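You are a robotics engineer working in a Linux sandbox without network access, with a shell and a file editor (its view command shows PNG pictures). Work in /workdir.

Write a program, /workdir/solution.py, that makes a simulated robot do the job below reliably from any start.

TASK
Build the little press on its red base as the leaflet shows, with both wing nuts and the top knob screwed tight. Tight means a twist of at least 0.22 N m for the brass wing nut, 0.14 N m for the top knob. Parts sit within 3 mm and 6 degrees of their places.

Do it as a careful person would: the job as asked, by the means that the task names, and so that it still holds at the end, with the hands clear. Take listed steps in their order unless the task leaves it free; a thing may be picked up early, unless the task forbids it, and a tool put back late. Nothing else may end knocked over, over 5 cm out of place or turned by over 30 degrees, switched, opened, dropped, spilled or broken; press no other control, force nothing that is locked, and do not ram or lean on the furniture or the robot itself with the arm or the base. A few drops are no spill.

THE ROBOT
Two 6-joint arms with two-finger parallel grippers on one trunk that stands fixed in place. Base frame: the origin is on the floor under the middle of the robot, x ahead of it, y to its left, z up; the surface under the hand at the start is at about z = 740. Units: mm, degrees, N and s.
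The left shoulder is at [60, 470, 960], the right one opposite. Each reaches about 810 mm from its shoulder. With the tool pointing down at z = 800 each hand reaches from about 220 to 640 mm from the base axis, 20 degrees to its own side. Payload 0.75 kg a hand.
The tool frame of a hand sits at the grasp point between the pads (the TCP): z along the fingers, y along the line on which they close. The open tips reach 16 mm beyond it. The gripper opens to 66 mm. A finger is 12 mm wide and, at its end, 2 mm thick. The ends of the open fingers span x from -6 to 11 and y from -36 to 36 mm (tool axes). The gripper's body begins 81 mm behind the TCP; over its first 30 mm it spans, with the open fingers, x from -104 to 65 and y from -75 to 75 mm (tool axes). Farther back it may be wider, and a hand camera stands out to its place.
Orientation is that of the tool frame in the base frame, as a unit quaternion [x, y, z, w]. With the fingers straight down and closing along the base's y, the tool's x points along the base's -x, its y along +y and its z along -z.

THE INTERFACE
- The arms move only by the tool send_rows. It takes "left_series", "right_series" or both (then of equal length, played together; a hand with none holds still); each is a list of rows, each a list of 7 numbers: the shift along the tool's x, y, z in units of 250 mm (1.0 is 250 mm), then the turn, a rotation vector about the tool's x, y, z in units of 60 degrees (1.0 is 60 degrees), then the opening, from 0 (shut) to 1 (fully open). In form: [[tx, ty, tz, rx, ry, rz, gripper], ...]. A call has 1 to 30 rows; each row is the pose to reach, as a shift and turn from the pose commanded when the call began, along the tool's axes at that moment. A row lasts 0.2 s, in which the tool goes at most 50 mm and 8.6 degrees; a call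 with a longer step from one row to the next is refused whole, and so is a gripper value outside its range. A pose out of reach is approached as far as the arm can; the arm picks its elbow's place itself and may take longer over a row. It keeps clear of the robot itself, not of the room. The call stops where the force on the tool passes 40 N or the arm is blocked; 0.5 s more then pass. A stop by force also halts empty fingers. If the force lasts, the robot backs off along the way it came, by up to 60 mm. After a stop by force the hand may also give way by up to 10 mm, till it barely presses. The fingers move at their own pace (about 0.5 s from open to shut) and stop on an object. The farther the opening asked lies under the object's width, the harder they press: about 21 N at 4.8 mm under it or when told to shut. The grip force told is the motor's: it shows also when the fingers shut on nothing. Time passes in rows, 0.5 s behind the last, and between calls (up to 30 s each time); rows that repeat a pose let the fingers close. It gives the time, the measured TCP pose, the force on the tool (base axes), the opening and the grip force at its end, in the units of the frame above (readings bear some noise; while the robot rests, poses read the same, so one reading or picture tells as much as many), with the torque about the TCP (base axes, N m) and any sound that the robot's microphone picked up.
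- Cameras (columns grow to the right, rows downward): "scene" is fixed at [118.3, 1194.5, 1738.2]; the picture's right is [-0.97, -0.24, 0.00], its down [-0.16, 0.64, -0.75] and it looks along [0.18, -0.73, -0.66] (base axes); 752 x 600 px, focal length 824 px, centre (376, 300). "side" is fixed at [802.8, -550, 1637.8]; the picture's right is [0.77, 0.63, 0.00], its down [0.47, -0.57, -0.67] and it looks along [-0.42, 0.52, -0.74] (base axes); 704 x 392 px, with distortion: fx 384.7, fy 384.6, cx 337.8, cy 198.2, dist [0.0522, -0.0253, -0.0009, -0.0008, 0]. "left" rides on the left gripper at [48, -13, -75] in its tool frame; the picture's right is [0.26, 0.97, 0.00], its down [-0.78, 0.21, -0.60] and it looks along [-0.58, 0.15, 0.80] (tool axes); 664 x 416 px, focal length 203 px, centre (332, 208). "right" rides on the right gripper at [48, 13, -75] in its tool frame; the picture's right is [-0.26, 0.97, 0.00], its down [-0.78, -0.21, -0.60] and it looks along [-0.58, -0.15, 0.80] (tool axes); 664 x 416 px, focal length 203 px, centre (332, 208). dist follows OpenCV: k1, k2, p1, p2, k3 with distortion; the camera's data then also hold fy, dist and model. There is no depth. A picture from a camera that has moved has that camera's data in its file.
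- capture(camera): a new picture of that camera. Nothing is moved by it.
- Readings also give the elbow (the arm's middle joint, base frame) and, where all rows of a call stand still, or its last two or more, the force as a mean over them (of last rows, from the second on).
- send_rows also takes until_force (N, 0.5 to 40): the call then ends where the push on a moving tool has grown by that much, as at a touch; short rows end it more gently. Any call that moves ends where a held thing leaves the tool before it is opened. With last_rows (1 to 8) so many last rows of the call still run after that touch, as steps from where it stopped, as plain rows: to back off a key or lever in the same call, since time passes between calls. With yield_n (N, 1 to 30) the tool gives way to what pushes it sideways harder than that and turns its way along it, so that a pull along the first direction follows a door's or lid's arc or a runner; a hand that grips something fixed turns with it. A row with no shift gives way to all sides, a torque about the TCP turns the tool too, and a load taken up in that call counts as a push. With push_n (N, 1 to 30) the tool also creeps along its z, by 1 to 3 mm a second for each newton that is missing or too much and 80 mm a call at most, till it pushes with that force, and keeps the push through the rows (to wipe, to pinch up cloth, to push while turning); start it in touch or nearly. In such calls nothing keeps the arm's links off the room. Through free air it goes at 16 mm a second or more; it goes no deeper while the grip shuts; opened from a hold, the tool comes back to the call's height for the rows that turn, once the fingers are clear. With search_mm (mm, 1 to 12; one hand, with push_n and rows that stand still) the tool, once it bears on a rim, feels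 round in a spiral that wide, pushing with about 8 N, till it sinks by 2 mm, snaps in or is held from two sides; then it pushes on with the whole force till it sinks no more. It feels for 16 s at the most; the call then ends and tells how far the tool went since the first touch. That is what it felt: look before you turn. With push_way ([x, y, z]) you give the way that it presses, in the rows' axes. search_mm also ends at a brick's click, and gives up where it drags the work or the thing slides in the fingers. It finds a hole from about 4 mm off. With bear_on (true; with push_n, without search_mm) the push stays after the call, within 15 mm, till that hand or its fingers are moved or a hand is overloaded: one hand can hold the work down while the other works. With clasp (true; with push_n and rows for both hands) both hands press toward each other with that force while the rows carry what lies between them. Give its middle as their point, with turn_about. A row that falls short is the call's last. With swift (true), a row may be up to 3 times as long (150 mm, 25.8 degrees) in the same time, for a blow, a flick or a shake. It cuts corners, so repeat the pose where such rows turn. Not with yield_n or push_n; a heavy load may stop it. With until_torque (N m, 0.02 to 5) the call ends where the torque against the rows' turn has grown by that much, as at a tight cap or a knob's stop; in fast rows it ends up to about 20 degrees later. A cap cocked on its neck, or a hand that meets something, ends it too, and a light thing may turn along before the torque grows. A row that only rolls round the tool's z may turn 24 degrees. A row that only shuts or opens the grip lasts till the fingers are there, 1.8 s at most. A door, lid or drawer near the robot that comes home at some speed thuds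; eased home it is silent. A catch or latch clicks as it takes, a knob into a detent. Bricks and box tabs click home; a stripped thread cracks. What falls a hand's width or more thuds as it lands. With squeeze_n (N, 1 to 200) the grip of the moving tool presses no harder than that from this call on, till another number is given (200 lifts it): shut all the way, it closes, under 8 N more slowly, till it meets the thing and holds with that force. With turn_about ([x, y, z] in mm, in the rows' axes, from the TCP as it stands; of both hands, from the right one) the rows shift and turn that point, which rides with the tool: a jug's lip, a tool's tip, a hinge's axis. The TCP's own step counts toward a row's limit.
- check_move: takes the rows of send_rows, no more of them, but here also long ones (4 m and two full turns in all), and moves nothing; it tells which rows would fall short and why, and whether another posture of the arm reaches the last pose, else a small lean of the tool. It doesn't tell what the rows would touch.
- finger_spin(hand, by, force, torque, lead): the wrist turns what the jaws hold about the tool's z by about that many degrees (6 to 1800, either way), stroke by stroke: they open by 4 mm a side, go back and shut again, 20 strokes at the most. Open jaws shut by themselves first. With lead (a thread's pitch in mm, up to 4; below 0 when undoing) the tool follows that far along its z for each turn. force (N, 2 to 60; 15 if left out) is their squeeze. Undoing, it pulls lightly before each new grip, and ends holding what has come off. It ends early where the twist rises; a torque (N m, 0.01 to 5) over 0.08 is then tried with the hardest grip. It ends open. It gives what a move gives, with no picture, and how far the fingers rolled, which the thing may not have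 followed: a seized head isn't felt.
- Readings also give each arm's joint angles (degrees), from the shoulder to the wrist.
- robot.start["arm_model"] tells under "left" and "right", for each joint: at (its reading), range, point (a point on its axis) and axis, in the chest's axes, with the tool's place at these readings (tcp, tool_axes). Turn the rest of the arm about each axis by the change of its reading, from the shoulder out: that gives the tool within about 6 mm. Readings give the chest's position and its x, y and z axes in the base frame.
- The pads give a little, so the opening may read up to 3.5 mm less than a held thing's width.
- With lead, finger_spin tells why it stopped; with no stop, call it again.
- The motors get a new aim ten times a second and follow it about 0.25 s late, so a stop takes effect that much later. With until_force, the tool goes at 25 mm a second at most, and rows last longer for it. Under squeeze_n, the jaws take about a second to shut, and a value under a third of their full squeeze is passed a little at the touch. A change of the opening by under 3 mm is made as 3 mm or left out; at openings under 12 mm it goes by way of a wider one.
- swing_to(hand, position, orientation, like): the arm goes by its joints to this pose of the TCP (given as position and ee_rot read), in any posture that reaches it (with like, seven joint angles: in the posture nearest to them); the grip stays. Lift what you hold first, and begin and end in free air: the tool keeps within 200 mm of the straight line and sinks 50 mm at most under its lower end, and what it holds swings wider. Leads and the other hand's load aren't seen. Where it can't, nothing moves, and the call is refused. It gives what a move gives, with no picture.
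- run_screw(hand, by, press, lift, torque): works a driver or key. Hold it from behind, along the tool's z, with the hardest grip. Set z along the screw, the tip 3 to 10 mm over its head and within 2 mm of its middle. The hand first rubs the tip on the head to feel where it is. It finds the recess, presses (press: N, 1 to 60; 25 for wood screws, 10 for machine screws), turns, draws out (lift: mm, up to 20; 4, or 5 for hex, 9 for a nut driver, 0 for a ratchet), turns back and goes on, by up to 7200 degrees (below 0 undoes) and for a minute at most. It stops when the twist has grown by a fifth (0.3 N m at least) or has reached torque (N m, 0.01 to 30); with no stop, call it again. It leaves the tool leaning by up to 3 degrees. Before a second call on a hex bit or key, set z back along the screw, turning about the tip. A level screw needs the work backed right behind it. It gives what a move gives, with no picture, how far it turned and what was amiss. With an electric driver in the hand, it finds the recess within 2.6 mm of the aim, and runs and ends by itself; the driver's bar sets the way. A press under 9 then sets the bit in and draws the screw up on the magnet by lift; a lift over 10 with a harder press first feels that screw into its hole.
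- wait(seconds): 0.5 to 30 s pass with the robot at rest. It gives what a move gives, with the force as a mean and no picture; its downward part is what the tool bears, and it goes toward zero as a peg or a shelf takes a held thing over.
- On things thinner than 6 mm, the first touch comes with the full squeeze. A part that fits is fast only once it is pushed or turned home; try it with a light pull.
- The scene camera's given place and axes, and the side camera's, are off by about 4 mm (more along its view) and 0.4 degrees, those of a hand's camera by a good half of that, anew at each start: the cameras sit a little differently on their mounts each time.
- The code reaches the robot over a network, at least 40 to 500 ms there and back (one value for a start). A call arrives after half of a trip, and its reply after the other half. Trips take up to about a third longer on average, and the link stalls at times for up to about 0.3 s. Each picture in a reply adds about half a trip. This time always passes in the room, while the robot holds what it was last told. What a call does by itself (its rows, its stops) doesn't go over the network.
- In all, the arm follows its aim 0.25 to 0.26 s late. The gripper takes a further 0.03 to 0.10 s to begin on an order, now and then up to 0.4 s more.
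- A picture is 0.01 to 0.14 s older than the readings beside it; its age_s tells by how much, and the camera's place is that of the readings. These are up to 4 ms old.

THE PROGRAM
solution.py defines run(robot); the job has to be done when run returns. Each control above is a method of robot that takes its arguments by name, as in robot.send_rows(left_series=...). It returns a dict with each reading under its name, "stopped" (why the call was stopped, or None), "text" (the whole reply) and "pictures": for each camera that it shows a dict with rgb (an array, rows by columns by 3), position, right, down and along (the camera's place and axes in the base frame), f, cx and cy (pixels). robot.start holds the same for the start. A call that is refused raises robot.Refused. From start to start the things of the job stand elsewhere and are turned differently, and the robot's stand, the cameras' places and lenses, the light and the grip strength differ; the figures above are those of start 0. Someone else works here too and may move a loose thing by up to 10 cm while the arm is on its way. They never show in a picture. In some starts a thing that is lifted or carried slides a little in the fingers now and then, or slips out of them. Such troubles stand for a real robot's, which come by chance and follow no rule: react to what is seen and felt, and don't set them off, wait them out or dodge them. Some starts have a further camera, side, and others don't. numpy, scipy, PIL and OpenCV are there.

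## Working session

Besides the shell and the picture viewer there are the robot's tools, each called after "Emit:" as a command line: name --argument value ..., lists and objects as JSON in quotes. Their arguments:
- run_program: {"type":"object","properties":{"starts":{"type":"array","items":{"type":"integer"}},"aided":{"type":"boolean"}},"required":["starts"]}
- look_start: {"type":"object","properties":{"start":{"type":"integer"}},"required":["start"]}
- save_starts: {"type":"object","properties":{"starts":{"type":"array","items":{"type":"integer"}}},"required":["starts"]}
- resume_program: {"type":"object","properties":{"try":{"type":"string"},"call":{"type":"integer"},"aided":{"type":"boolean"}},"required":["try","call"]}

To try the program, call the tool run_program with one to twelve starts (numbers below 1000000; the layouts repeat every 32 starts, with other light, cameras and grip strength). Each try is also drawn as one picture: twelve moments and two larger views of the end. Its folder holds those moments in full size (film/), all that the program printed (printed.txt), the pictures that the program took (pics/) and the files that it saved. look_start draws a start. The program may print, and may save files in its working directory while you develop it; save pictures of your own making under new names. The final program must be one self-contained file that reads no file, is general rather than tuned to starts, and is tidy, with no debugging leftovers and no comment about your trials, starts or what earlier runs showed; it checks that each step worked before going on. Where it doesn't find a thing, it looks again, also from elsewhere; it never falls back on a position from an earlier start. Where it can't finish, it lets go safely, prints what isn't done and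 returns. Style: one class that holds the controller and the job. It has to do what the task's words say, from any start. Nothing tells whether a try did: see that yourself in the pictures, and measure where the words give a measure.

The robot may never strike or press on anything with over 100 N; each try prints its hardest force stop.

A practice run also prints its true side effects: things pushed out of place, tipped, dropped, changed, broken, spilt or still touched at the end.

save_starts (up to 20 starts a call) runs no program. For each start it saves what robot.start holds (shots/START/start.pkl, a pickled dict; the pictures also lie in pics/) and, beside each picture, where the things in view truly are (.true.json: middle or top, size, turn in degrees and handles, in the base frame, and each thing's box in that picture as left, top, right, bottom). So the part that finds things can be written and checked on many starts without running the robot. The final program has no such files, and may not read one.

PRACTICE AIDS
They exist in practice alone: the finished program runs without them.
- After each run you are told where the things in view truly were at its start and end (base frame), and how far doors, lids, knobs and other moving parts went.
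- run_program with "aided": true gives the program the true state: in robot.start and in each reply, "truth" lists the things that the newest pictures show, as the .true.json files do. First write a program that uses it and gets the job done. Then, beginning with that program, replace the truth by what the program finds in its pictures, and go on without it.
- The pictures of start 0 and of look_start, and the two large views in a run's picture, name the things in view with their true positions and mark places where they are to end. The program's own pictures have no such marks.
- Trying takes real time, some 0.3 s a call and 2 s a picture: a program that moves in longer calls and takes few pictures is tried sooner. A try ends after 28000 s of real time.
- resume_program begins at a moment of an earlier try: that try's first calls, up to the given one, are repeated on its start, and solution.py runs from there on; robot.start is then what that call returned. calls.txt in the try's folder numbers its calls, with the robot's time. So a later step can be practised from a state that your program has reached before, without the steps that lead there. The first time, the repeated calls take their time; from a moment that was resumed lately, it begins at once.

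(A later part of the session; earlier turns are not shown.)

```bash
cd /workdir; cat dev/src/55_find.py dev/src/20_shapes.py; cat dev/t86.py
```

```text
# ------------------------------------------------------------------ finding things

GRID_STEP = 3
GRID = np.moveaxis(np.mgrid[200:850:GRID_STEP, -780:700:GRID_STEP], 0, -1)
SIGNS = {'base': (RED, 18, 72), 'beam': (WOOD, 11, 43), 'wheel': (RED, 10, 45), 'hoop': (None, 14, 58),
         'plate': (None, 2, 40), 'stave': (WOOD, 10, 26), 'nut': (BRASS, 9, 10), 'knob': (BLACK, 16, 11)}


def likeness(view, pixels, paint):
    """How much the pixels look like a paint, from 0 to 1."""
    red, green, blue = np.moveaxis(np.log(pick_pixels(view.rgb, pixels) / view.white + 0.05), -1, 0)
    warm, yellow = red - green, green - blue
    if paint == RED:
        return ramp(warm - np.maximum(yellow, 0), 0.2, 0.5)
    if paint == WOOD:
        return ramp(warm, 0.05, 0.13) * ramp(yellow, 0.05, 0.12) * ramp(yellow - warm, 0.45, 0.2)
    if paint == BRASS:
        return ramp(yellow - 0.8 * warm, 0.15, 0.45) * ramp(warm, 0, 0.1)
    return ramp(green, -0.45, -0.85) * ramp(warm + yellow, 0.15, 0)


def cover(view, bodies):
    """A mask of the pixels that show the fingers or one of the bodies."""
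    mask = view.hidden.copy()
    for shape, pose in seen_from(view, bodies):
        for corners in shape.pieces:
            corners = apply(pose, corners)
            if corners[:, 2].min() > 20:
                cv2.fillConvexPoly(mask, cv2.convexHull(project(view, corners).round().astype(np.int32)), 1)
    return cv2.dilate(mask, np.ones((3, 3), np.uint8))


def likely_places(views, name, others=()):
    """Places on the table, the likeliest first, that show a thing's sign: a disc of its paint, or a rim."""
    paint, height, radius = SIGNS[name]
    total, count = 0, 0.7
    for view in views:
        pixels, seen = pixels_of(view, apply(inverse(view.pose), np.insert(GRID, 2, TABLE_Z + height, -1)))
        seen &= pick_pixels(cover(view, others), pixels) == 0
        if paint is None:
            slopes = np.gradient(cv2.remap(view.tones, pixels.astype(np.float32), None, cv2.INTER_LINEAR), axis=(0, 1))
            slopes = slopes[0] + 1j * slopes[1]
            sign = np.square(slopes).sum(-1) / (np.square(np.abs(slopes)).sum(-1) + 0.03 ** 2)
        else:
            sign = likeness(view, pixels, paint)
        total, count = total + sign * seen, count + seen
    x, y = np.mgrid[-33:34, -33:34] * GRID_STEP
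    signs, apart = total / count, np.hypot(x, y) - radius
    if paint is None:
        rim = np.exp(2j * np.arctan2(y, x) - np.square(apart / 2.5)) * GRID_STEP ** 2 / (28 * radius)
        scores = sum(cv2.filter2D(np.array(part(signs)), -1, np.array(part(rim))) for part in (np.real, np.imag))
    else:
        inner, outer = (cv2.filter2D(signs, -1, area / area.sum()) for area in (apart < 0, abs(apart - 18) < 6))
        off_table = np.maximum(np.percentile(inner, 30, 0), np.percentile(inner, 30, 1)[:, None])
        scores = inner - 0.8 * outer - 3 * off_table
    while scores.max() > 0.08:
        place = GRID[np.unravel_index(scores.argmax(), scores.shape)]
        yield place, scores.max()
        scores[np.linalg.norm(GRID - place, axis=-1) < 25] = 0


def find_base(views):
    """The base's pose, or None."""
    for place, _ in islice(likely_places(views, 'base'), 3):
        fits = [fit_base(view, shift(*place, TABLE_Z), spread(10, 10, .1, .1, .1, .1), 30) for view in views]
        fit = max(fits, key=lambda fit: fit.quality * (fit.weight > 150))
        if fit.quality > 0.35 and fit.weight > 150:
            return shift(*fit.pose[:2, 3], TABLE_Z)
    return None


def fit_base(view, guess, doubt, reach, others=(), reaches=(5, 3, 2, 2)):
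    slides = level_slides(reach, max(1.5, reach / 18))
    guess = search_shape([view], SHAPES['base'], [guess], slides, others, 400)[0]
    return fit_shape(view, SHAPES['base'], guess, doubt, others, reaches)


def fit_base_freely(view, guess, reach):
    """Fits the base for a camera that may be turned far from where it is taken to be."""
    doubt = spread(20, 20, 20, 5, 5, 5)
    rough = fit_base(view, guess, doubt, reach, reaches=(10, 7, 5, 3))
    return max((fit_shape(view, SHAPES['base'], rough.pose @ turn(Z, yaw), doubt, reaches=(7, 5, 3, 2, 2))
                for yaw in (0, -7, 7, -14, 14)), key=lambda fit: fit.quality)


def find_leaflet(views, base):
    """The pose of the leaflet, which stands behind the base, or None."""
    shape, guesses = SHAPES['leaflet'], base @ shift(280) @ turn(Z, np.arange(-24, 25, 2))
    fits = [fit_shape(view, shape, search_shape([view], shape, guesses, level_slides(140, 4))[0],
                      spread(10, 10, 3, .3, 1, 2)) for view in views]
    best = max(fits, key=lambda fit: fit.quality * (fit.weight > 70))
    return best.pose if best.quality > 0.5 else None


def fit_part(view, kind, guess, doubt, others):
    """Fits a part to a picture, doubt being given along the base's axes."""
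    level = np.kron(np.eye(2), guess[:3, :3].T)
    doubt = level @ doubt @ level.T + spread(0, 0, 0, 0, 0, 5 * kind.round)
    fit = fit_shape(view, kind.shape, guess, doubt, others)
    fit.sound = fit.quality > 0.3 and fit.weight > 12
    return fit


def fit_resting(views, kind, spot, reach, others, rests=None):
    """Fits a part that lies near a spot on the table, in whichever way. Returns its fit in each view."""
    guesses = np.concatenate([spot @ lies for lies in kind.lies[:rests]])
    found = search_shape(views, kind.shape, guesses, level_slides(reach, 1.5), others, 100)
    guesses = [*found, *guesses][:3]
    tries = [[fit_part(view, kind, guess, spread(4, 4, 1, *[.7 + tilt_of(guess) / 30] * 2, 8), others)
              for view in views] for guess in guesses]
    return max(tries, key=lambda fits: sum(fit.quality * fit.sound for fit in fits))


def fit_seated(view, kind, place, rise, others):
    """Fits a part that should be at a place in the press, or on its stud up to rise over that place."""
    guesses = [place]
    if kind.pitch:
        spins = turn(Z, np.arange(0, max(kind.look_alike, 1), 15))
        slides = np.outer(np.arange(rise + 1), (0, 0, 1))
        guesses = search_shape([view], kind.shape, place @ spins, slides, others)[:2]
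    doubt = spread(.6, .6, .6, .6, .6, 5 if kind.pitch else 1.5)
    fit = max((fit_part(view, kind, guess, doubt, others) for guess in guesses), key=lambda fit: fit.quality)
    if kind.name == 'hoop':
        fit.sound &= fit.quality > 0.52
    if kind.name == 'stave':
        top = fit_shape(view, STAVE_TOP, place, spread(1, 1, .6, .6, .6, 1.5), others)
        fit.sound &= top.weight > 20 and top.quality > 0.36 and top.quality + fit.quality > 0.78
    return fit


def fit_astray(views, kind, place, others):
    """The pose of a part that sits too high at its place in the press, or leans there, or None."""
    angles = np.arange(-30, 31, 6) if kind.name == 'stave' else np.arange(-12, 13, 6)
    turns = np.r_[turn(X, angles[::2]), turn(Y, angles), turn(Z, np.arange(15, kind.look_alike % 360, 15))]
    guesses = [shift(z=up) @ place @ spin for up in np.arange(0, kind.entry + kind.drop + 6, 6) for spin in turns]
    tries = [[fit_part(view, kind, guess, spread(2, 2, 3, 3, 3, 4), others) for view in views]
             for guess in search_shape(views, kind.shape, guesses, level_slides(8, 1), others)[:3]]
    fits = max(tries, key=lambda fits: sum(fit.quality * fit.sound for fit in fits))
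    best = max(fits, key=lambda fit: fit.quality * fit.sound * min(fit.weight, 80))
    sure = best.sound and best.quality > {'stave': 0.3, 'hoop': 0.55, 'beam': 0.55}.get(kind.name, 0.42)
    return best.pose if sure and np.mean([fit.quality for fit in fits if fit.weight > 12]) > 0.3 else None


def band_contrast(view, pose, others):
    """How much darker a picture is on the bands of a stave at pose than on those of one turned end for end."""
    shape = SHAPES['stave']
    corners = np.clip(project(view, apply(inverse(view.pose) @ pose, shape.corners)), 0, view.size)
    pixels = np.stack(np.meshgrid(*np.linspace(corners.min(0), corners.max(0), 50).T), -1).reshape(-1, 2)
    pixels = pixels[pick_pixels(view.hidden, pixels) == 0]
    hits = [trace(view, seen_from(view, [(shape, way), *others]), pixels) for way in (pose, pose @ END_FOR_END)]
    shown = (hits[0].body <= 0) & (hits[1].body <= 0) & ((hits[0].paint == BLACK) != (hits[1].paint == BLACK))
    this, that = (np.log(pick_pixels(view.rgb, pixels[shown & (hit.paint == BLACK)])[:, 0] + 8.0) for hit in hits)
    count = min(len(this), len(that))
    return (that.mean() - this.mean()) * ramp(count, 2, 20) if count else 0.0


def nearest_views(views, kind, spot, others, count=3):
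    """The views that show most of a part at a spot."""
    shown = [expected_edges(view, kind.shape, inverse(view.pose) @ spot @ kind.rests[0], seen_from(view, others)).weight.sum()
             * view.focal / (inverse(view.pose) @ spot)[2, 3] for view in views]
    return [views[number] for number in np.argsort(shown)[::-1][:count] if shown[number] > 0]


def identify(views, kind, place, others):
    """The pose of a part of this kind near a place on the table, and how well it fits the pictures."""
    spot = shift(*place, TABLE_Z)
    views = nearest_views(views, kind, spot, others)
    if not views:
        return spot, 0.0
    fits = fit_resting(views, kind, spot, 18, others)
    return max(fits, key=lambda fit: fit.quality * fit.sound).pose, np.mean([fit.quality * fit.sound for fit in fits])


# ------------------------------------------------------------------ models of the things

GROUND, RED, SHADE, WOOD, BRASS, BLACK, STEEL, FINGER, HOLE, PAPER = range(10)
PAINTS = np.array([[1, 1, 1], [.85, .28, .33], [.36, .07, .09], [1.05, .74, .55],
                   [.9, .66, .18], [.25, .27, .32], [1, 1, 1.15], [.3, .3, .36], [.3, .3, .35], [1.3, 1.3, 1.45]])
OPPONENT = np.array([[.4, .45, .15], [1.3, -1.3, 0], [.7, .7, -1.4]], np.float32)


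def box(x0, x1, y0, y1, z0, z1):
    return np.array([[x, y, z] for x in (x0, x1) for y in (y0, y1) for z in (z0, z1)], float)


def lathe(profile, sides=24, x=0.0, y=0.0):
    angles = np.arange(sides) * 2 * np.pi / sides
    return np.array([[x + r * np.cos(a), y + r * np.sin(a), z] for r, z in profile for a in angles])


def rod(radius, z0, z1, sides=20, x=0.0, y=0.0):
    return lathe([(radius, z0), (radius, z1)], sides, x, y)


def ring(profile, first, last, count):
    cuts = apply(turn(Z, np.linspace(first, last, count + 1)), [(r, 0, z) for r, z in profile])
    return [np.vstack(pair) for pair in pairwise(cuts)]


def arc(r0, r1, z0, z1, first, last, count):
    return ring([(r0, z0), (r0, z1), (r1, z0), (r1, z1)], first, last, count)


def make_shape(pieces, step=2.0):
    """A body of convex pieces, each (corners, paint) or (corners, top paint, side paint).

    Holds the planes of the faces, for casting rays, and points along the edges, for fitting.
    """
    planes, first, paint, samples = [], [], [], []
    for number, (corners, *paints) in enumerate(pieces):
        hull = ConvexHull(corners)
        alike = (np.abs(hull.equations[:, None] - hull.equations) * [1, 1, 1, .02]).max(2) < 2e-3
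        faces, face_of = np.unique(alike.argmax(1), return_inverse=True)
        face_of = face_of + len(planes)
        first.append(len(planes))
        planes += list(hull.equations[faces])
        paint += [paints[0] if plane[2] > .5 else paints[-1] for plane in hull.equations[faces]]
        for a, neighbours in enumerate(hull.neighbors):
            for opposite, b in enumerate(neighbours):
                if a < b and face_of[a] != face_of[b]:
                    start, end = corners[np.delete(hull.simplices[a], opposite)]
                    length = np.linalg.norm(end - start)
                    count = max(1, round(length / step))
                    samples += [[*(start + (end - start) * (k + .5) / count), *(end - start) / length,
                                 face_of[a], face_of[b], number] for k in range(count)]
    samples, planes = np.array(samples), np.array(planes, np.float32)
    faces = samples[:, 6:8].astype(int)
    return SimpleNamespace(
        pieces=[piece[0] for piece in pieces], corners=np.vstack([piece[0] for piece in pieces]),
        planes=planes, first=np.array(first), paint=np.array(paint),
        owner=np.repeat(np.arange(len(first)), np.diff(first + [len(planes)])),
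        points=samples[:, :3], along=samples[:, 3:6], faces=faces, piece=samples[:, 8].astype(int),
        sharp=(planes[faces[:, 0], :3] * planes[faces[:, 1], :3]).sum(1) < .88)


FLOOR_Z = 14.0
POST_Y = 88.0
STAVE_RADIUS = 50.0
STAVE_HEIGHT = 80.0


def base_pieces():
    red = arc(69.5, 74.9, FLOOR_Z, 26.2, -172.5, 172.5, 16)
    for slot in range(0, 360, 72):
        red += arc(40.7, 44.7, FLOOR_Z, 19.3, slot - 26.2, slot + 26.2, 6)
        red += arc(55.4, 60.5, FLOOR_Z, 21.5, slot - 26.2, slot + 26.2, 6)
    steel = []
    for side in (-1, 1):
        red += [box(-15.7, 15.7, side * 65, side * 120.2, 0, 10),
                box(-97.5, -68.5, side * 9.2, side * 12.5, FLOOR_Z, 22.2)]
        steel += [rod(7, 10, 123.7, 16, y=side * POST_Y),
                  lathe([(3.3, 123.7), (3.3, 153), (1.8, 155)], 16, y=side * POST_Y)]
    return ([(piece, RED, SHADE) for piece in red] + [(piece, STEEL) for piece in steel]
            + [(rod(72.4, 0, FLOOR_Z, 32), SHADE), (box(-97.5, -68.5, -12.5, 12.5, 10, FLOOR_Z), SHADE)])


def plate_pieces():
    radii = [ring + side for ring in (31, 26, 21, 16, 11) for side in (0.8, -0.8)]
    holes = [(rod(radius, 2, 3.02 + 0.02 * k, 24), STEEL if k % 2 else HOLE) for k, radius in enumerate(radii)]
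    return holes + [(rod(40, 0, 3, 40), STEEL), (rod(4, 3, 13, 16), STEEL), (rod(7.7, 13, 27), STEEL)]


def stave_pieces():
    slats = [(apply(turn(Z, angle), box(45.8, 54, -8.6, 8.6, 0, STAVE_HEIGHT)), WOOD) for angle in (-22.6, 0, 22.6)]
    bands = arc(53.7, 56, 15.5, 24.6, -31.3, 31.3, 6) + arc(53.7, 58.2, 47, 57.8, -31.4, 31.4, 6)
    return [(corners - (STAVE_RADIUS, 0, 0), paint) for corners, paint in slats + [(band, BLACK) for band in bands]]


def beam_pieces():
    holes = [(rod(4, 70.5, 71.55, 16, x=x), BLACK) for x in (-POST_Y, POST_Y)]
    return holes + [(rod(43.3, 0, 11.5, 32), WOOD), (box(-105, 105, -16, 16, 50.3, 71.5), WOOD),
                    (rod(14.8, 11.5, 17.6), BLACK), (rod(6.5, 17.6, 92.5, 16), STEEL),
                    (apply(turn(Z, 30), rod(13, 71.5, 75, 6)), BRASS), (rod(9.3, 92.5, 96), STEEL),
                    (box(-4.9, 4.9, -4.9, 4.9, 96, 106), STEEL), (lathe([(3, 106), (3, 113), (1.8, 115)], 12), STEEL)]


def wheel_pieces():
    pieces = ring([(37, 0), (37, 11.8), (42.9, 11.8), (45, 9.8), (45, 2), (42.9, 0)], 0, 360, 24)
    for quarter in turn(Z, np.arange(4) * 90):
        pieces += [apply(quarter, box(5.5, 11.7, -11.7, 11.7, 0, 11.8)),
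                   apply(quarter @ shift(z=6) @ turn(Y, 90), rod(3.5, 11.7, 38, 12))]
    return [(piece, RED) for piece in pieces]


def nut_pieces():
    wing = [(6.3, 1.75), (17.1, 6.5), (20.5, 12.1), (20.5, 18.6), (17, 22.4), (13.1, 22.1), (9, 15)]
    return [(rod(8.8, 0, 11), BRASS)] + [
        (np.array([[side * x, y, z] for x, z in wing for y in (-1.8, 1.8)]), BRASS) for side in (-1, 1)]


def leaflet_pieces():
    slant = turn(Z, -90) @ turn(X, 60)
    return [(apply(slant, box(-210, 210, low, high, -1, 0)), PAPER) for low, high in pairwise(np.linspace(0, 297, 13))]


def finger_pieces(gap):
    root = [(18.7, y, -34.9) for y in (7.1, 24.6)]
    wedge = ([(x, y, 16.2) for x in (-1.25, 8.5) for y in (0, 1.6)] + root
             + [(-26.1, y, -52.6) for y in (7, 23)] + [(x, y, -57.5) for x in (-22.7, 20.5) for y in (7.2, 24)])
    knuckle = root + [(17.8 + 9.9 * np.cos(a), y, -49.3 + 9.9 * np.sin(a))
                      for a in np.radians(np.arange(-90, 60, 20)) for y in (7.1, 26)]
    pieces = np.array(wedge), np.array(knuckle), box(-18.5, 20.5, 7.7, 23.7, -80, -57)
    return [((piece + (0, gap / 2, 0)) * (1, side, 1), FINGER) for side in (1, -1) for piece in pieces]


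SHAPES = {
    'base': make_shape(base_pieces(), 2.5),
    'leaflet': make_shape(leaflet_pieces(), 10),
    'plate': make_shape(plate_pieces(), 1.5),
    'stave': make_shape(stave_pieces()),
    'hoop': make_shape([(piece, STEEL) for piece in arc(56.5, 59.7, 0, 16, 0, 360, 40)], 3),
    'beam': make_shape(beam_pieces()),
    'nut': make_shape(nut_pieces(), 1.0),
    'wheel': make_shape(wheel_pieces()),
    'knob': make_shape([(rod(13.4, 10.8, 22.2, 24), BLACK), (rod(7, 0, 10.8, 16), BRASS)], 1.0),
}
STAVE_TOP = SimpleNamespace(**vars(SHAPES['stave']) | {
    name: getattr(SHAPES['stave'], name)[SHAPES['stave'].points[:, 2] > STAVE_HEIGHT - 8]
    for name in ('points', 'along', 'faces', 'piece', 'sharp')})
# The studs are so thin that they could pass between the points of a finger, so they get a wider berth.
SHAPES['base'].pieces += [rod(7, 123, 161, y=side * POST_Y) for side in (-1, 1)]


from t17 import *
import re,collections
order=list(KINDS); res=collections.defaultdict(list)
for f in sorted(glob.glob('/workdir/runs/032*/log.txt')):
    run=f.split('/')[3]; seen=set()
    for l in open(f):
        m=re.match(r'(\d+) \d+s +seat (\w+) True',l)
        if not m or int(m.group(1)) in seen: continue
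        n,name=int(m.group(1)),m.group(2); seen.add(n); v=load_view(run,n)
        d=world(0); d.base=v.bodies[0][1]; d.leaflet=v.leaflet
        d.parts=[SimpleNamespace(kind=KINDS[k],pose=T,seat=None,done=False) for k,T in v.bodies[1:]]
        for nxt in order[order.index(name):order.index(name)+2]:
            kind=KINDS[nxt]
            for s in kind.seats:
                place=shift(z=kind.drop*bool(kind.pitch))@d.base@s
                if any(p.kind is kind and np.linalg.norm((p.pose-place)[:3,3])<15 for p in d.parts): continue
                if nxt=='stave' and np.random.rand()<.7: continue
                part=SimpleNamespace(kind=kind,pose=place); d.parts.append(part); others=d.bodies(part)
                fs=fit_seated(v,kind,place,0,others); ok=d.sight_seat(v,part,place); a=fit_astray([v],kind,place,others); d.parts.pop()
                if fs.weight>12: res[nxt].append((ok,a is not None,round(float(fs.quality),2),run[9:],n))
for k,r in res.items(): print(k,len(r),'seated',[x[2:] for x in r if x[0]],'astray',sum(x[1] for x in r),'maxq',max(x[2] for x in r))
```

```bash
cd /workdir; cat dev/src/30_vision.py; sed -n 1,75p dev/src/50_plan.py
```

```text
# ------------------------------------------------------------------ measuring in pictures

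def given_pose(picture):
    return from_axes(picture['position'], [picture[axis] for axis in ('right', 'down', 'along')])


def make_view(picture, pose):
    """A picture freed of distortion and colour cast, taken by a camera at pose."""
    rgb, focal = picture['rgb'], picture['f']
    centre = np.array([picture['cx'], picture['cy']]) - 0.5
    if picture.get('dist') is not None:
        lens, plain = (np.array([[focal, 0, centre[0]], [0, fy, centre[1]], [0, 0, 1]])
                       for fy in (picture.get('fy', focal), focal))
        rgb = cv2.undistort(rgb, lens, np.array(picture['dist']), None, plain)
    view = SimpleNamespace(rgb=rgb, focal=focal, centre=centre, size=np.array(rgb.shape[1::-1]), pose=pose,
                           hidden=np.zeros(rgb.shape[:2], np.uint8))
    x, y = np.mgrid[260:640:8, -600:600:8].reshape(2, -1)
    pixels, seen = pixels_of(view, apply(inverse(pose), np.c_[x, y, np.full(x.shape, TABLE_Z)]))
    colours = pick_pixels(rgb, pixels[seen]).astype(float)
    colours = colours[(colours.min(1) > 55) & (colours.min(1) > 0.6 * colours.max(1))]
    white = np.median(colours, 0) if len(colours) > 10 else np.array([150, 148, 132])
    view.white = white
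    add_tones(view)
    return view


def add_tones(view):
    """Brightness and two colour contrasts for each pixel, and their slopes in thousandths."""
    view.tones = (view.rgb / view.white).astype(np.float32) @ OPPONENT.T
    smooth = cv2.GaussianBlur(view.tones, (0, 0), 1.0)
    view.slopes = [cv2.Sobel(smooth, -1, 1 - k, k, scale=125).astype(np.int16) for k in (0, 1)]


def project(view, points):
    return points[..., :2] / np.maximum(points[..., 2:], 1) * view.focal + view.centre


def pick_pixels(image, pixels):
    column, row = np.moveaxis(np.clip(pixels.round(), 0, np.array(image.shape[1::-1]) - 1).astype(int), -1, 0)
    return image[row, column]


def pixels_of(view, points):
    """Where points of the camera's frame lie in the picture, and which of them do so clear of the fingers."""
    pixels = project(view, points)
    inside = (points[..., 2] > 15) & ((pixels >= 2) & (pixels < view.size - 3)).all(-1)
    return pixels, inside & (pick_pixels(view.hidden, pixels) == 0)


def hide_fingers(view, mount, gap):
    for corners, _ in finger_pieces(gap):
        outline = project(view, apply(inverse(mount), corners)).round().astype(np.int32)
        cv2.fillConvexPoly(view.hidden, cv2.convexHull(outline), 1)
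    view.hidden = cv2.dilate(view.hidden, np.ones((5, 5), np.uint8))


def cast_rays(shape, eye, rays):
    """How far each ray runs till it meets the shape, and the face that it meets."""
    height = (shape.planes[:, :3] @ eye + shape.planes[:, 3]).astype(np.float32)[:, None]
    depth, face = np.full(len(rays), np.inf), np.zeros(len(rays), int)
    for start in range(0, len(rays), 500):
        some = slice(start, start + 500)
        slope = shape.planes[:, :3] @ rays[some].T.astype(np.float32)
        slope[slope == 0] = 1e-9
        crossing = -height / slope
        entering = np.where(slope < 0, crossing, -np.inf)
        enter = np.maximum.reduceat(entering, shape.first)
        leave = np.minimum.reduceat(np.where(slope > 0, crossing, np.inf), shape.first)
        enter[(enter > leave) | (enter < 0)] = np.inf
        depth[some] = enter.min(0)
        face[some] = np.where(shape.owner[:, None] == enter.argmin(0), entering, -np.inf).argmax(0)
    return depth, face


def trace(view, bodies, pixels):
    """What the pixels would show of bodies, a list of (shape, pose seen from the camera)."""
    count = len(pixels)
    rays = np.c_[(pixels - view.centre) / view.focal, np.ones(count)]
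    hit = SimpleNamespace(depth=np.full(count, 1e6), paint=np.full(count, GROUND), normal=np.zeros((count, 3)),
                          body=np.full(count, -1), piece=np.full(count, -1))
    for number, (shape, pose) in enumerate(bodies):
        corners = project(view, apply(pose, shape.corners))
        near = np.flatnonzero(((pixels >= corners.min(0)) & (pixels <= corners.max(0))).all(1))
        depth, face = cast_rays(shape, inverse(pose)[:3, 3], rays[near] @ pose[:3, :3])
        front = depth < hit.depth[near]
        near, face = near[front], face[front]
        hit.depth[near], hit.paint[near], hit.body[near] = depth[front], shape.paint[face], number
        hit.normal[near], hit.piece[near] = shape.planes[face, :3] @ pose[:3, :3].T, shape.owner[face]
    return hit


def expected_edges(view, shape, pose, others, most=1200):
    """The edge points of a shape that should show, with their directions and changes of colour."""
    facing = (shape.planes[:, :3] @ inverse(pose)[:3, 3] + shape.planes[:, 3] > 0)[shape.faces].sum(1)
    index = np.flatnonzero((facing == 1) | ((facing == 2) & shape.sharp))
    index = index[pixels_of(view, apply(pose, shape.points[index]))[1]]
    index = index[np.linspace(0, len(index) - 1, min(most, len(index))).astype(int)]
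    points = apply(pose, shape.points[index])
    pixels, depth = project(view, points), points[:, 2]
    along = project(view, points + 0.1 * shape.along[index] @ pose[:3, :3].T) - pixels
    length = np.linalg.norm(along, axis=1) + 1e-12
    across = along[:, ::-1] * (1, -1) / length[:, None]
    hit = trace(view, [(shape, pose), *others], np.vstack([pixels - across / 2, pixels + across / 2]))
    far, paint, body, piece = (np.reshape(a, (2, -1)) for a in (hit.depth, hit.paint, hit.body, hit.piece))
    normal = hit.normal.reshape(2, -1, 3)
    slack, stretch = 1 + 2.5 * depth / view.focal, length * 10 * depth / view.focal
    keep = ((body == 0) & (piece == shape.piece[index])).any(0) & (far.min(0) > depth - slack) & (stretch > 0.3)
    keep &= (paint[0] != paint[1]) | ((normal[0] * normal[1]).sum(1) < 0.85) | (np.ptp(far, axis=0) > slack + 2)
    fine = np.where((paint == HOLE).any(0), ramp(depth / view.focal, 1.3, 0.6), 1)
    keep &= (paint != SHADE).any(0) & (fine > 0)
    change = (PAINTS[paint[1]] - PAINTS[paint[0]]) @ OPPONENT.T
    change[(paint == STEEL).any(0) & (paint != HOLE).all(0)] = 0
    change /= np.linalg.norm(change, axis=1)[:, None] + 1e-9
    weight = np.where(paint[0] != paint[1], 1, 0.4) * np.minimum(1, stretch) * fine
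    return SimpleNamespace(points=points[keep], pixels=pixels[keep], across=across[keep],
                           change=change[keep], weight=weight[keep])


def edge_strength(edges, slopes):
    """How well colour slopes (per edge point, in the last but one axis) match what is expected."""
    expected = np.einsum('...ij,ij->...i', slopes, edges.change.astype(np.float32))
    return np.where(edges.change.any(1), expected, np.sqrt(np.einsum('...j,...j', slopes, slopes)))


def find_edges(view, edges, reach):
    """How far across each expected edge the real one lies, in pixels, and how plain it is."""
    steps = np.arange(-reach - 1, reach + 1.01, 0.5)
    line = edges.pixels + edges.across * steps[:, None, None]
    beside = edges.across[:, ::-1] * (-1, 1)
    tones = sum(cv2.remap(view.tones, (line + k * beside).astype(np.float32), None, cv2.INTER_CUBIC,
                          borderMode=cv2.BORDER_REPLICATE) for k in (-1, 0, 1)) / 3
    strength = edge_strength(edges, tones[2:] - tones[:-2])
    before, here, after, steps = strength[:-2], strength[1:-1], strength[2:], steps[2:-2]
    peak = (here >= after) & (here > before) & (here > 0.015) & (pick_pixels(view.hidden, line[2:-2]) == 0)
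    merit = peak * np.sqrt(np.abs(here)) * np.exp(-0.5 * (steps[:, None] / (0.7 * reach)) ** 2)
    best = merit.argmax(0), np.arange(merit.shape[1])
    before, here, after = before[best], here[best], after[best]
    fine = 0.25 * np.clip((before - after) / np.minimum(before - 2 * here + after, -1e-9), -1, 1)
    return steps[best[0]] + fine, peak[best] * here ** 2 / (here ** 2 + 0.06 ** 2)


def edge_slopes(view, edges, pose):
    """By how many pixels each edge moves across itself per twist of the shape in its own frame."""
    points, depth = edges.points, edges.points[:, 2:]
    pull = np.c_[edges.across, -(edges.across * points[:, :2]).sum(1, keepdims=True) / depth] * view.focal / depth
    return np.c_[pull @ pose[:3, :3], np.radians(np.cross(points - pose[:3, 3], pull)) @ pose[:3, :3]]


def seen_from(view, bodies):
    from_base = inverse(view.pose)
    return [(shape, from_base @ pose) for shape, pose in bodies]


def slide_merits(view, edges, slides):
    """How well the edges lie on the picture's after each of the slides, which are along the base's axes."""
    merits, slides = [], (slides @ view.pose[:3, :3]).astype(np.float32)
    points, across = edges.points.astype(np.float32), edges.across.astype(np.float32) / 1000
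    for start in range(0, len(slides), 500):
        pixels = project(view, points + slides[start:start + 500, None]).astype(np.float32)
        slopes = sum(cv2.remap(image, pixels, None, cv2.INTER_NEAREST) * part[:, None]
                     for image, part in zip(view.slopes, across.T))
        shown = cv2.remap(view.hidden, pixels, None, cv2.INTER_NEAREST) == 0
        merits.append(np.tanh(edge_strength(edges, slopes) / 0.08) * shown @ edges.weight)
    return np.concatenate(merits)


def level_slides(reach, step):
    steps = np.linspace(-reach, reach, 2 * round(reach / step) + 1)
    return np.stack(np.meshgrid(steps, steps, 0), -1).reshape(-1, 3)


def search_shape(views, shape, guesses, slides, others=(), most=160):
    """The guesses, each moved by the slide that suits the pictures best, the likeliest first."""
    others, found = [seen_from(view, others) for view in views], []
    for guess in guesses:
        merits, weight = np.zeros(len(slides)), 5.0
        for view, bodies in zip(views, others):
            edges = expected_edges(view, shape, inverse(view.pose) @ guess, bodies, most)
            if len(edges.weight):
                merits += slide_merits(view, edges, slides)
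                weight += edges.weight.sum()
        found.append((merits.max() / weight, shift(*slides[merits.argmax()]) @ guess))
    return [pose for _, pose in sorted(found, key=lambda entry: -entry[0])]


def fit_shape(view, shape, guess, doubt, others=(), reaches=(5, 3, 2, 2)):
    """Fits a shape to a picture, from a guess with covariance doubt (for twists in the shape's frame)."""
    fit = SimpleNamespace(pose=guess, quality=0.0, weight=0.0, knowledge=np.zeros((6, 6)))
    others = seen_from(view, others)
    guess = pose = inverse(view.pose) @ guess
    prior = inverse(doubt)
    for reach in reaches:
        edges = expected_edges(view, shape, pose, others)
        if len(edges.weight) < 8:
            return fit
        offsets, plainness = find_edges(view, edges, reach)
        slopes, home, step = edge_slopes(view, edges, pose), to_twist(inverse(pose) @ guess), np.zeros(6)
        for _ in range(6):
            weight = edges.weight * plainness / (1 + ((offsets - slopes @ step) / (0.3 * reach)) ** 2) ** 2
            knowledge = slopes.T @ (slopes * weight[:, None])
            step = np.linalg.solve(knowledge + prior, slopes.T @ (weight * offsets) + prior @ home)
        pose = pose @ from_twist(step)
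    agreement = plainness * np.exp(-0.5 * ((offsets - slopes @ step) / 0.7) ** 2)
    fit.pose, fit.knowledge, fit.weight = view.pose @ pose, knowledge, edges.weight.sum()
    fit.quality = agreement @ edges.weight / fit.weight
    return fit


def fit_mount(picture, mount, gap):
    """Where the hand camera truly sits on the tool, from the look of the fingers."""
    view = make_view(picture, given_pose(picture))
    view.pose = mount
    fingers = make_shape(finger_pieces(gap), 1.5)
    edges = expected_edges(view, fingers, inverse(mount), (), 500)
    edges.weight = edges.weight * edges.change.any(1)
    slides = np.mgrid[-6:6.1:0.6, -6:6.1:0.6, -10:10.1:1].reshape(3, -1).T @ mount[:3, :3].T
    merits = slide_merits(view, edges, slides)
    lever = carry_over(mount)
    fit = fit_shape(view, fingers, shift(*slides[merits.argmax()]), lever @ spread(2, 2, 2, .2, .2, .2) @ lever.T,
                    reaches=(6, 4, 3, 2, 2))
    return inverse(fit.pose) @ mount


# ------------------------------------------------------------------ grasps and plans

PAD = np.array([3.6, 0.0, 11.0])
RELAY_COST = 5.0
FIRST_TURN = 60
TABLE_FRONT = 200
BEAM_SEAT = shift(z=74) @ turn(Z, 90)
ELBOW_ROOM = SimpleNamespace(pieces=[rod(210, 0, 1)])
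END_FOR_END = shift(z=STAVE_HEIGHT) @ turn(X, 180)


def around(angles, x=0.0, z=0.0):
    """Places at radius x and height z whose y lies along the radius."""
    return turn(Z, np.array(angles, float)) @ shift(x, 0, z) @ turn(Z, -90)


def grasp_family(places, width, most_lean, cost=0.0, final=True, step=10.0):
    """Tool poses that close along the y of the places. Only final ones can bring a part into the press."""
    leans = np.unique(np.linspace(-most_lean, most_lean, 2 * round(most_lean / step) + 1))
    return [(place @ turn(Z, half) @ turn(Y, lean) @ DOWN @ shift(*-PAD), width, cost, final)
            for place in places for half in (0, 180) for lean in leans]


def finger_depth(shape, grasp, width):
    """How deep the closing fingers would cut into a shape in a grasp."""
    points = apply(grasp, np.vstack([finger_points(width + more) for more in (2, 5, 9)]))
    return -np.maximum.reduceat(points @ shape.planes[:, :3].T + shape.planes[:, 3], shape.first, -1).min()


def stave_grasps():
    """Grasps on a stave's slats, shallower where the next slat is in the way.

    They are the dearer the more the hand camera then looks along the stave.
    """
    for slat in (-22.6, 0, 22.6):
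        for deep, width, _, final in grasp_family(shift(-STAVE_RADIUS) @ around([slat], 49.9, 70), 8, 70):
            for step in (0, 2, 4, 6):
                pose = shift(*step * deep[:2, Z], 0.7 * step) @ deep
                if finger_depth(SHAPES['stave'], pose, width) < -0.3:
                    break
            corners = apply(inverse(pose), box(-8, -8, -28, 28, 0, STAVE_HEIGHT)[:4]).reshape(2, 2, 3) - CAMERA
            near_edge = corners[corners[:, 1, 0].argmax()]
            foot, top = np.degrees(np.arctan2(near_edge[:, 0], near_edge[:, 2]))
            yield pose, width, abs(slat) / 30 + step / 4 + 3 * ramp(foot - top, 15, 0), final


def nut_pinches():
    """Grasps aslant across a lying wing nut, for one that can be got at from one side only."""
    for angle, x, z, width, cost in ((0, 14, 13, 19, 6), (18, 11, 11, 24.5, 5), (35, 9, 11, 28, 5),
                                     (52, 5, 10.5, 34, 2), (72, 1.7, 12.5, 39.5, 4)):
        places = shift([-x, x], 0, z) @ turn(X, -90) @ turn(Z, [-angle, angle])
        yield from grasp_family(places, width, 60, cost, False, 5)


def resting(shape, tilt):
    """The pose of a shape, tilted so, that lies on the table with its middle over the origin."""
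    corners = apply(tilt, shape.corners)
    return shift(*-(corners.min(0) + corners.max(0))[:2] / 2, -corners[:, 2].min()) @ tilt


def make_kind(name, seats, grasps, period, entry, spare, look_alike=0, drop=0.0, foot=(0, 0, 0), pitch=0.0,
              approach=None, weight=0.0, axis=X, rests=(0,), rolls=(0,), puts=((0, 0),)):
    """What there is to know about one kind of part.

    seats: its places on the base; drop: how high over them it is let go; entry: how much higher
    its point foot first meets them; approach: from where it comes straight in; period and look_alike:
    the turns after which it fits and looks the same again; spare: how much wider than the part the
    fingers open; pitch: that of its thread; weight: in N, where it matters;
    rests: the tilts about axis in which it may lie, and rolls: how it may then roll;
    puts: the tilts in which it may be set down, each with the one in which it then comes to rest.
    """
    shape = SHAPES[name]
    points = thinned(shape.points, 7)
    nearness = cKDTree(points)
    poses, widths, costs, final = (np.array(column) for column in zip(*grasps))
```

```bash
cd /workdir; cat dev/dbg.py; cat dev/mont2.py; sed -n 75,238p dev/src/50_plan.py
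```

```text
import pickle, glob, time, json
import press
from press import *
from common import load, truth, sheet, gam, plot
np.set_printoptions(suppress=True,linewidth=200,precision=2)
def logs(*names): return [r for n in names for r in pickle.load(open(f'/workdir/runs/{n}/log.pkl','rb'))]
def campose(p): return from_axes(p['position'],[p[a] for a in('right','down','along')])
def nominal_mount(h):
    s=1 if h=='left' else -1
    return from_axes([47.6,-12.5*s,-75],np.array([[.2563*s,-.7756,-.5769],[.9666,.2056*s,.153*s],[0,-.5968,.8024]]).T)
def overlay(view,items,others=(),scale=3,crop=None,pad=12,g=.7,text=None):
    B=inverse(view.pose); items=[(s,B@T) for s,T in items]; others=[(s,B@T) for s,T in others]
    pts=[expected_edges(view,sh,T,[o for o in items if o[1] is not T]+others,most=4000).pixels for sh,T in items]; u=np.vstack(pts) if pts else np.zeros((0,2))
    if crop is None: crop=np.r_[np.maximum(u.min(0)-pad,0),np.minimum(u.max(0)+pad,view.size)].astype(int) if len(u) else (0,0,*view.size)
    crop=np.array(crop)
    im=gam(view.rgb[crop[1]:crop[3],crop[0]:crop[2]],g)
    if scale>20: scale=scale/max(im.shape[:2])
    im=cv2.resize(im,None,fx=scale,fy=scale,interpolation=cv2.INTER_CUBIC)
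    for k,p in enumerate(pts):
        for q in (p-crop[:2]+.5)*scale-.5: cv2.circle(im,(int(q[0]*4),int(q[1]*4)),4,[(0,255,0),(0,255,255),(0,90,255),(255,0,255)][k%4],-1,cv2.LINE_AA,2)
    if text: cv2.putText(im,text,(4,14),0,.5,(255,255,255),3); cv2.putText(im,text,(4,14),0,.5,(0,0,200),1)
    return im
NAMES={'drain plate':'plate','stave panel':'stave','press hoop':'hoop','press beam':'beam','hand wheel':'wheel','brass wing nut':'nut','top knob':'knob','leaflet':'leaflet'}
def true_pose(t):
    c=np.array(t['centre'],float); R=turn(Z,t['yaw']); k=NAMES[t['name']]
    if k=='nut':
        R=R@turn(X,t['tilt']); return shift(*c)@R@shift(z=-11.5)
    return shift(*c)@R@shift(z=-t['size'][2]/2 if t['tilt'] or t['foot_top_z'][0]!=740 else 740-c[2])
def load_view(run,n):
    d=pickle.load(open(f'/workdir/runs/{run}/views/%04d.pkl'%n,'rb')); v=SimpleNamespace(**d); v.rgb=cv2.imdecode(d['rgb'],1); v.hidden=cv2.imdecode(d['hidden'],0); v.n=n
    add_tones(v); return v
def view_numbers(run): return sorted(int(f[-8:-4]) for f in glob.glob(f'/workdir/runs/{run}/views/*.pkl'))
import sys,glob,cv2,numpy as np
run=sys.argv[1]; ns=[int(a) for a in sys.argv[2:] if '=' not in a]; o=dict(a.split('=') for a in sys.argv[2:] if '=' in a); cols=int(o.get('cols',3)); x0,y0,x1,y1=map(int,o.get('crop','150,0,514,300').split(','))
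W=1500//cols; H=int(W*(y1-y0)/(x1-x0)); ims=[]
for n in ns:
    f=glob.glob(f'/workdir/runs/{run}/pics/%03d_*.png'%n)[0]; im=cv2.resize(cv2.imread(f)[y0:y1,x0:x1],(W,H),interpolation=cv2.INTER_CUBIC); im=(255*(im/255.)**.75).astype(np.uint8)
    cv2.putText(im,f.split('/')[-1][:-4],(4,16),0,.55,(0,255,255),2); ims.append(im)
while len(ims)%cols: ims.append(ims[0]*0)
cv2.imwrite('/workdir/view/a.png',np.vstack([np.hstack(ims[i:i+cols]) for i in range(0,len(ims),cols)]))
    poses, widths, costs, final = (np.array(column) for column in zip(*grasps))
    depths = np.array([finger_depth(shape, pose, width) for pose, width in zip(poses, widths)])
    usable = (depths < 1) & (nearness.query(apply(poses, HAND_BODY))[0].min(1) > THICK + 8)
    poses, widths, costs, final = (column[usable] for column in (poses, widths, costs + ramp(depths, -0.5, 1), final))
    lies = []
    for tilt in rests:
        for roll in rolls if tilt == 90 else (0,):
            rest = resting(shape, turn(axis, tilt) @ turn(Z, roll))
            span = 360 if tilt % 180 else look_alike
            count = max(1, round(np.radians(span) * np.hypot(*apply(rest, points)[:, :2].T).max() / 7.5))
            lies.append(turn(Z, (np.arange(count) - count // 2) * span / count) @ rest)
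    return SimpleNamespace(
        name=name, shape=shape, points=points, radius=np.hypot(*points[:, :2].T).max(), seats=seats,
        middle=(points.min(0) + points.max(0)) / 2, turns=turn(Z, np.arange(0, 360, period)), round=period <= 20,
        entry=entry, spare=spare, drop=drop, foot=foot, pitch=pitch, look_alike=look_alike, lies=lies,
        approach=np.array(approach or (0, 0, entry + 25)), rests=[resting(shape, turn(axis, tilt)) for tilt in rests],
        stands=np.array([[resting(shape, turn(axis, tilt)) for tilt in put] for put in puts]),
        weight=weight, grasps=poses, widths=widths, costs=costs, final=final)


HALF_ROUND = range(0, 180, 30)
KINDS = {kind.name: kind for kind in (
    make_kind('plate', [shift(z=FLOOR_Z)], grasp_family(around(range(0, 180, 15), z=18), 15.4, 57, step=9.5),
              period=15, entry=6, spare=24),
    make_kind('stave', list(turn(Z, np.arange(5) * 72) @ shift(STAVE_RADIUS + 0.2, 0, FLOOR_Z)),
              [*stave_grasps(), *grasp_family([shift(-3.5, 0, 70)], 57, 126, 4, step=14),
               *grasp_family(shift(-3.5, 0, [36, 9]), 57, 168, 4.5, False, 14)],
              period=360, entry=7.5, spare=20, look_alike=360, approach=(6, 0, STAVE_HEIGHT + 15),
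              axis=Y, rests=(0, 86, -90, 180), puts=((0, 0), (86, 86), (-90, -90))),
    make_kind('hoop', [shift(z=72)], grasp_family(around(range(0, 360, 20), 58.1, 10), 3.2, 42),
              period=20, entry=5, spare=20, drop=19),
    make_kind('beam', [BEAM_SEAT],
              grasp_family(around([90], z=59), 32, 63) + grasp_family(around(HALF_ROUND, z=88), 17.5, 63, 2, False),
              period=180, entry=31, spare=24, look_alike=180, foot=(0, 0, 50), weight=3.5, rests=(0, 112)),
    make_kind('nut', [shift(0, side * POST_Y, 146) for side in (-1, 1)],
              grasp_family(around([0], z=14.5), 41.5, 170, step=5)
              + grasp_family([shift(0, 2, 5.6) @ turn(X, -90)], 11.3, 35, 3, False, 5)
              + grasp_family(around([52, 90, 128], z=7), 17.6, 50, 4, False) + list(nut_pinches()),
              period=15, entry=2, spare=16, look_alike=180, drop=7, pitch=1.25,
              rests=(0, 90, 119), rolls=(0, -14, 14), puts=((0, 0), (18, 0), (35, 0), (90, 90), (119, 119))),
    make_kind('wheel', [BEAM_SEAT @ shift(z=96)],
              grasp_family(around(range(45, 360, 90), 41, 7), 8, 50)
              + grasp_family(around([a + b for a in (23, 67) for b in range(0, 360, 90)], 41, 7), 8, 50, 1.5),
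              period=90, entry=13.5, spare=18, look_alike=90),
    make_kind('knob', [BEAM_SEAT @ shift(z=108)],
              grasp_family(around(HALF_ROUND[1:], z=18), 26, 52) + grasp_family(around([0], z=18), 26, 179),
              period=15, entry=2, spare=20, drop=6, pitch=1.0,
              rests=(0, 62, 90, 180), puts=((0, 0), (18, 0), (62, 62), (90, 90))))}


def nearest_rest(kind, pose):
    return max(kind.rests, key=lambda rest: rest[2, :3] @ pose[2, :3])


def spot_of(kind, pose):
    """The place on the table at which a part's nearest way to rest comes nearest to pose."""
    rest = nearest_rest(kind, pose)
    spot = pose @ inverse(rest)
    yaw = turn(Z, np.degrees(np.arctan2(spot[1, 0] - spot[0, 1], spot[0, 0] + spot[1, 1])))
    return shift(*(apply(pose, kind.middle) - apply(yaw @ rest, kind.middle))[:2], TABLE_Z) @ yaw


def levelled(kind, pose):
    """A part's pose without the slant that it cannot have, or need not be gripped with, on the table."""
    level = spot_of(kind, pose) @ nearest_rest(kind, pose)
    rise = apply(pose, kind.middle)[2] - apply(level, kind.middle)[2]
    return shift(z=rise) @ level if rise < 5 and level[2, :3] @ pose[2, :3] > 0.92 else pose


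def station_costs(arm, tools, gap, lift, layers, leeway, weight=0.0):
    """How awkward each tool pose is, with the way up from it; infinite where it is not to be had."""
    lean, points = 180 - tilt_of(tools), finger_points(gap)
    costs = np.full(lean.shape, np.inf)
    steep = lean < 75
    joints, raised = joints_for(arm, tools[steep]), joints_for(arm, shift(z=lift) @ tools[steep])
    room = np.minimum(room_in_joints(joints), room_in_joints(raised))
    awkward = np.square(np.maximum(10 - room, 0) / 7) + np.square(lean[steep] / 30) + np.square(joints[:, 5] / 170)
    if weight:
        awkward += np.square(np.maximum(strain(raised, weight) - MOST_STRAIN + 0.3, 0) / 0.35)
        awkward += np.square(np.maximum(48 - raised[:, 2], 0) / 5)
    awkward[room < -5] = np.inf
    within = np.flatnonzero(room >= -5)
    for first in range(0, len(within), 300):
        some = within[first:first + 300]
        clear = arm_clearance(arm, joints[some], points, layers)
        awkward[some] += np.where(clear < 0, np.inf, 12 * np.square(np.maximum(1 - clear / leeway, 0)))
    costs[steep] = awkward
    return costs


def grasp_costs(arms, kind, poses, spare, lift, layers, leeway=8):
    """The cost of each grasp on a part at each of the poses: poses by arms by grasps."""
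    costs = np.zeros((len(poses), len(arms), len(kind.grasps)))
    for width in np.unique(kind.widths):
        tools, gap = poses[:, None] @ kind.grasps[kind.widths == width], min(width + spare, FULL_GAP)
        for number, arm in enumerate(arms):
            costs[:, number, kind.widths == width] = station_costs(arm, tools, gap, lift, layers, leeway, kind.weight)
    return costs


def goal_costs(arms, kind, seat, layers):
    """The poses in which a part may be let go over a seat, and the cost of each grasp there."""
    goals = shift(z=kind.drop) @ seat @ kind.turns
    judged = shift(z=4) @ goals if kind.name == 'hoop' else goals
    costs = np.where(kind.final, grasp_costs(arms, kind, judged, 10, kind.entry + 25, layers, 3.5), np.inf)
    joints = np.stack([joints_for(arm, shift(z=kind.entry + 25) @ goals[:, None] @ kind.grasps) for arm in arms], 1)
    costs += np.square(np.maximum(35 - np.nan_to_num(joints[..., 2]), 0) / 2.5)
    if kind.pitch:
        costs = np.max([np.roll(costs, step, 0) for step in range(FIRST_TURN * len(goals) // 360 + 1)], 0)
        costs[joints[..., 5] > JOINT_HIGH[5] - FIRST_TURN] = np.inf
    return goals, costs


def free_places(kind, ways, layers, base):
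    """Poses in which a part may be set down in these ways, and those it then rests in.

    They are spread over the free table, beginning where both arms reach.
    """
    taken = (layers[0] > TABLE_Z).astype(np.uint8).reshape(MAP_SIZE)
    edge = base[0, 3] - TABLE_FRONT + 10 + kind.middle[2] * (kind.name != 'beam')
    taken[:int(edge - MAP_CORNER[0]) // MAP_CELL] = 1
    free = cv2.distanceTransform(1 - taken, cv2.DIST_L2, 3) * MAP_CELL

    def room(points):
        return free[tuple(np.moveaxis((points[..., :2] - MAP_CORNER) // MAP_CELL, -1, 0).astype(int))]

    count, apart, yaw_step = (24, 60, 30) if len(ways) * len(kind.grasps) < 400 else (10, 85, 72)
    spots = np.mgrid[-180:170:10, -500:501:10].reshape(2, -1).T + base[:2, 3]
    merit = np.minimum(room(spots) - kind.radius, 45) - np.abs(spots[:, 1]) / 12 - spots[:, 0] / 20
    merit[np.hypot(spots[:, 0] - 60, np.abs(spots[:, 1]) + 470) < 640] += 100
    merit[room(spots) < min(kind.radius, 45) + 14] = -np.inf
    chosen = []
    while len(chosen) < count and np.isfinite(merit.max()):
        chosen.append(spots[merit.argmax()])
        merit[np.linalg.norm(spots - chosen[-1], axis=1) < apart] = -np.inf
    places = np.array([shift(*spot, TABLE_Z) @ turn(Z, yaw) @ way
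                       for spot in chosen for yaw in range(0, 360, yaw_step) for way in ways]).reshape(-1, 2, 4, 4)
    return places[room(apply(places, kind.points)).min((1, 2)) > 12].swapaxes(0, 1)


def relay_costs(arms, kind, puts, stands, at_goals, layers):
    """The cost of each grasp for setting a part down in each of the puts and going on from there."""
    at_puts = grasp_costs(arms, kind, puts, kind.spare, 15, layers)
    at_stands = at_puts[cKDTree(puts.reshape(-1, 16)).query(stands.reshape(-1, 16))[1]] + kind.costs
    finish = np.where((tilt_of(stands) < 10)[:, None, None], at_goals.min(0), np.inf)
    via = np.full(at_puts.shape, np.inf)
    for _ in range(3):
        rest = (at_stands + np.minimum(finish, via.min(0))).min((1, 2), keepdims=True)
        via = at_puts + rest + RELAY_COST
    return via


def plan_leg(arms, part, at_start, targets, rests, onward):
    """The best of the moves that take a part to one of the targets, from which the onward costs are given."""
    total = at_start + onward
    target, arm, grasp = np.unravel_index(total.argmin(), total.shape)
    return SimpleNamespace(part=part, cost=total.min(), arm=arms[arm], grasp=part.kind.grasps[grasp], seat=None,
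                           width=part.kind.widths[grasp], origin=part.pose, target=targets[target], rest=rests[target])


def cheapest(plans):
    return min(plans, key=lambda plan: plan.cost)
```

```bash
cd /workdir; ls runs | tr '\n' ' ' | cut -c1-3000; echo; df -h /workdir | tail -1; cat runs/034_start42/printed.txt; sed -n 380,410p runs/034_start42/calls.txt | cut -c1-200
```

```text
003_start5 004_start0 005_start0 006_start0 006_start11 006_start14 006_start5 007_start0 008_start0 009_start0 010_start0 011_start0 012_start0 013_start0 014_start0 015_start0 016_start0 017_start0 018_start0 019_start0 020_start0 021_start0 022_start1 022_start10 022_start11 022_start2 022_start4 022_start5 022_start6 022_start7 022_start8 022_start9 023_start0 023_start12 023_start13 023_start14 023_start15 023_start16 023_start17 023_start18 023_start19 023_start3 024_start0 024_start12 024_start14 024_start15 024_start16 024_start17 024_start18 024_start2 024_start3 024_start7 025_start34 025_start35 025_start39 025_start44 025_start45 025_start46 025_start48 025_start49 025_start50 025_start51 026_start46 026_start48 027_start46 027_start48 028_start34 028_start46 028_start48 028_start51 029_start14 029_start16 029_start46 029_start48 030_start66 030_start67 030_start71 030_start76 030_start77 030_start78 030_start80 030_start81 030_start82 030_start83 031_start71 032_start101 032_start103 032_start105 032_start107 032_start108 032_start110 032_start112 032_start96 032_start98 032_start99 033_start20 033_start21 033_start22 033_start23 033_start24 033_start25 033_start26 033_start27 033_start28 033_start29 034_start30 034_start31 034_start33 034_start36 034_start38 034_start40 034_start42 034_start47 034_start52 034_start58 

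/dev/vda        252G   12G   70G  15% /
stave: it slipped out of the fingers
hoop: it slipped out of the fingers
stave: it is not where it was
stave: it is not where it was
stave: it is not where it was
stave: it is not where it was
stave: it is not where it was
stave: it is not where it was
Not done: stave, hoop, beam, nut, wheel, knob
380 733.4 s send_rows
381 734.3 s send_rows
382 735.3 s send_rows
383 736.2 s send_rows
384 737.2 s send_rows
385 738.1 s send_rows
386 739.1 s send_rows
387 740.5 s send_rows
388 741.7 s send_rows
389 742.0 s capture
390 748.7 s send_rows
391 748.9 s capture
392 750.9 s send_rows
393 751.1 s capture
394 752.3 s send_rows
395 753.2 s send_rows
396 754.1 s send_rows
397 755.7 s send_rows
398 756.7 s send_rows
399 757.0 s capture
400 764.6 s send_rows
401 767.8 s send_rows
402 768.9 s send_rows
403 770.6 s send_rows
404 775.4 s send_rows
405 779.8 s send_rows
406 780.0 s capture
407 786.0 s send_rows
408 791.0 s send_rows
409 791.2 s capture
410 799.0 s send_rows
```

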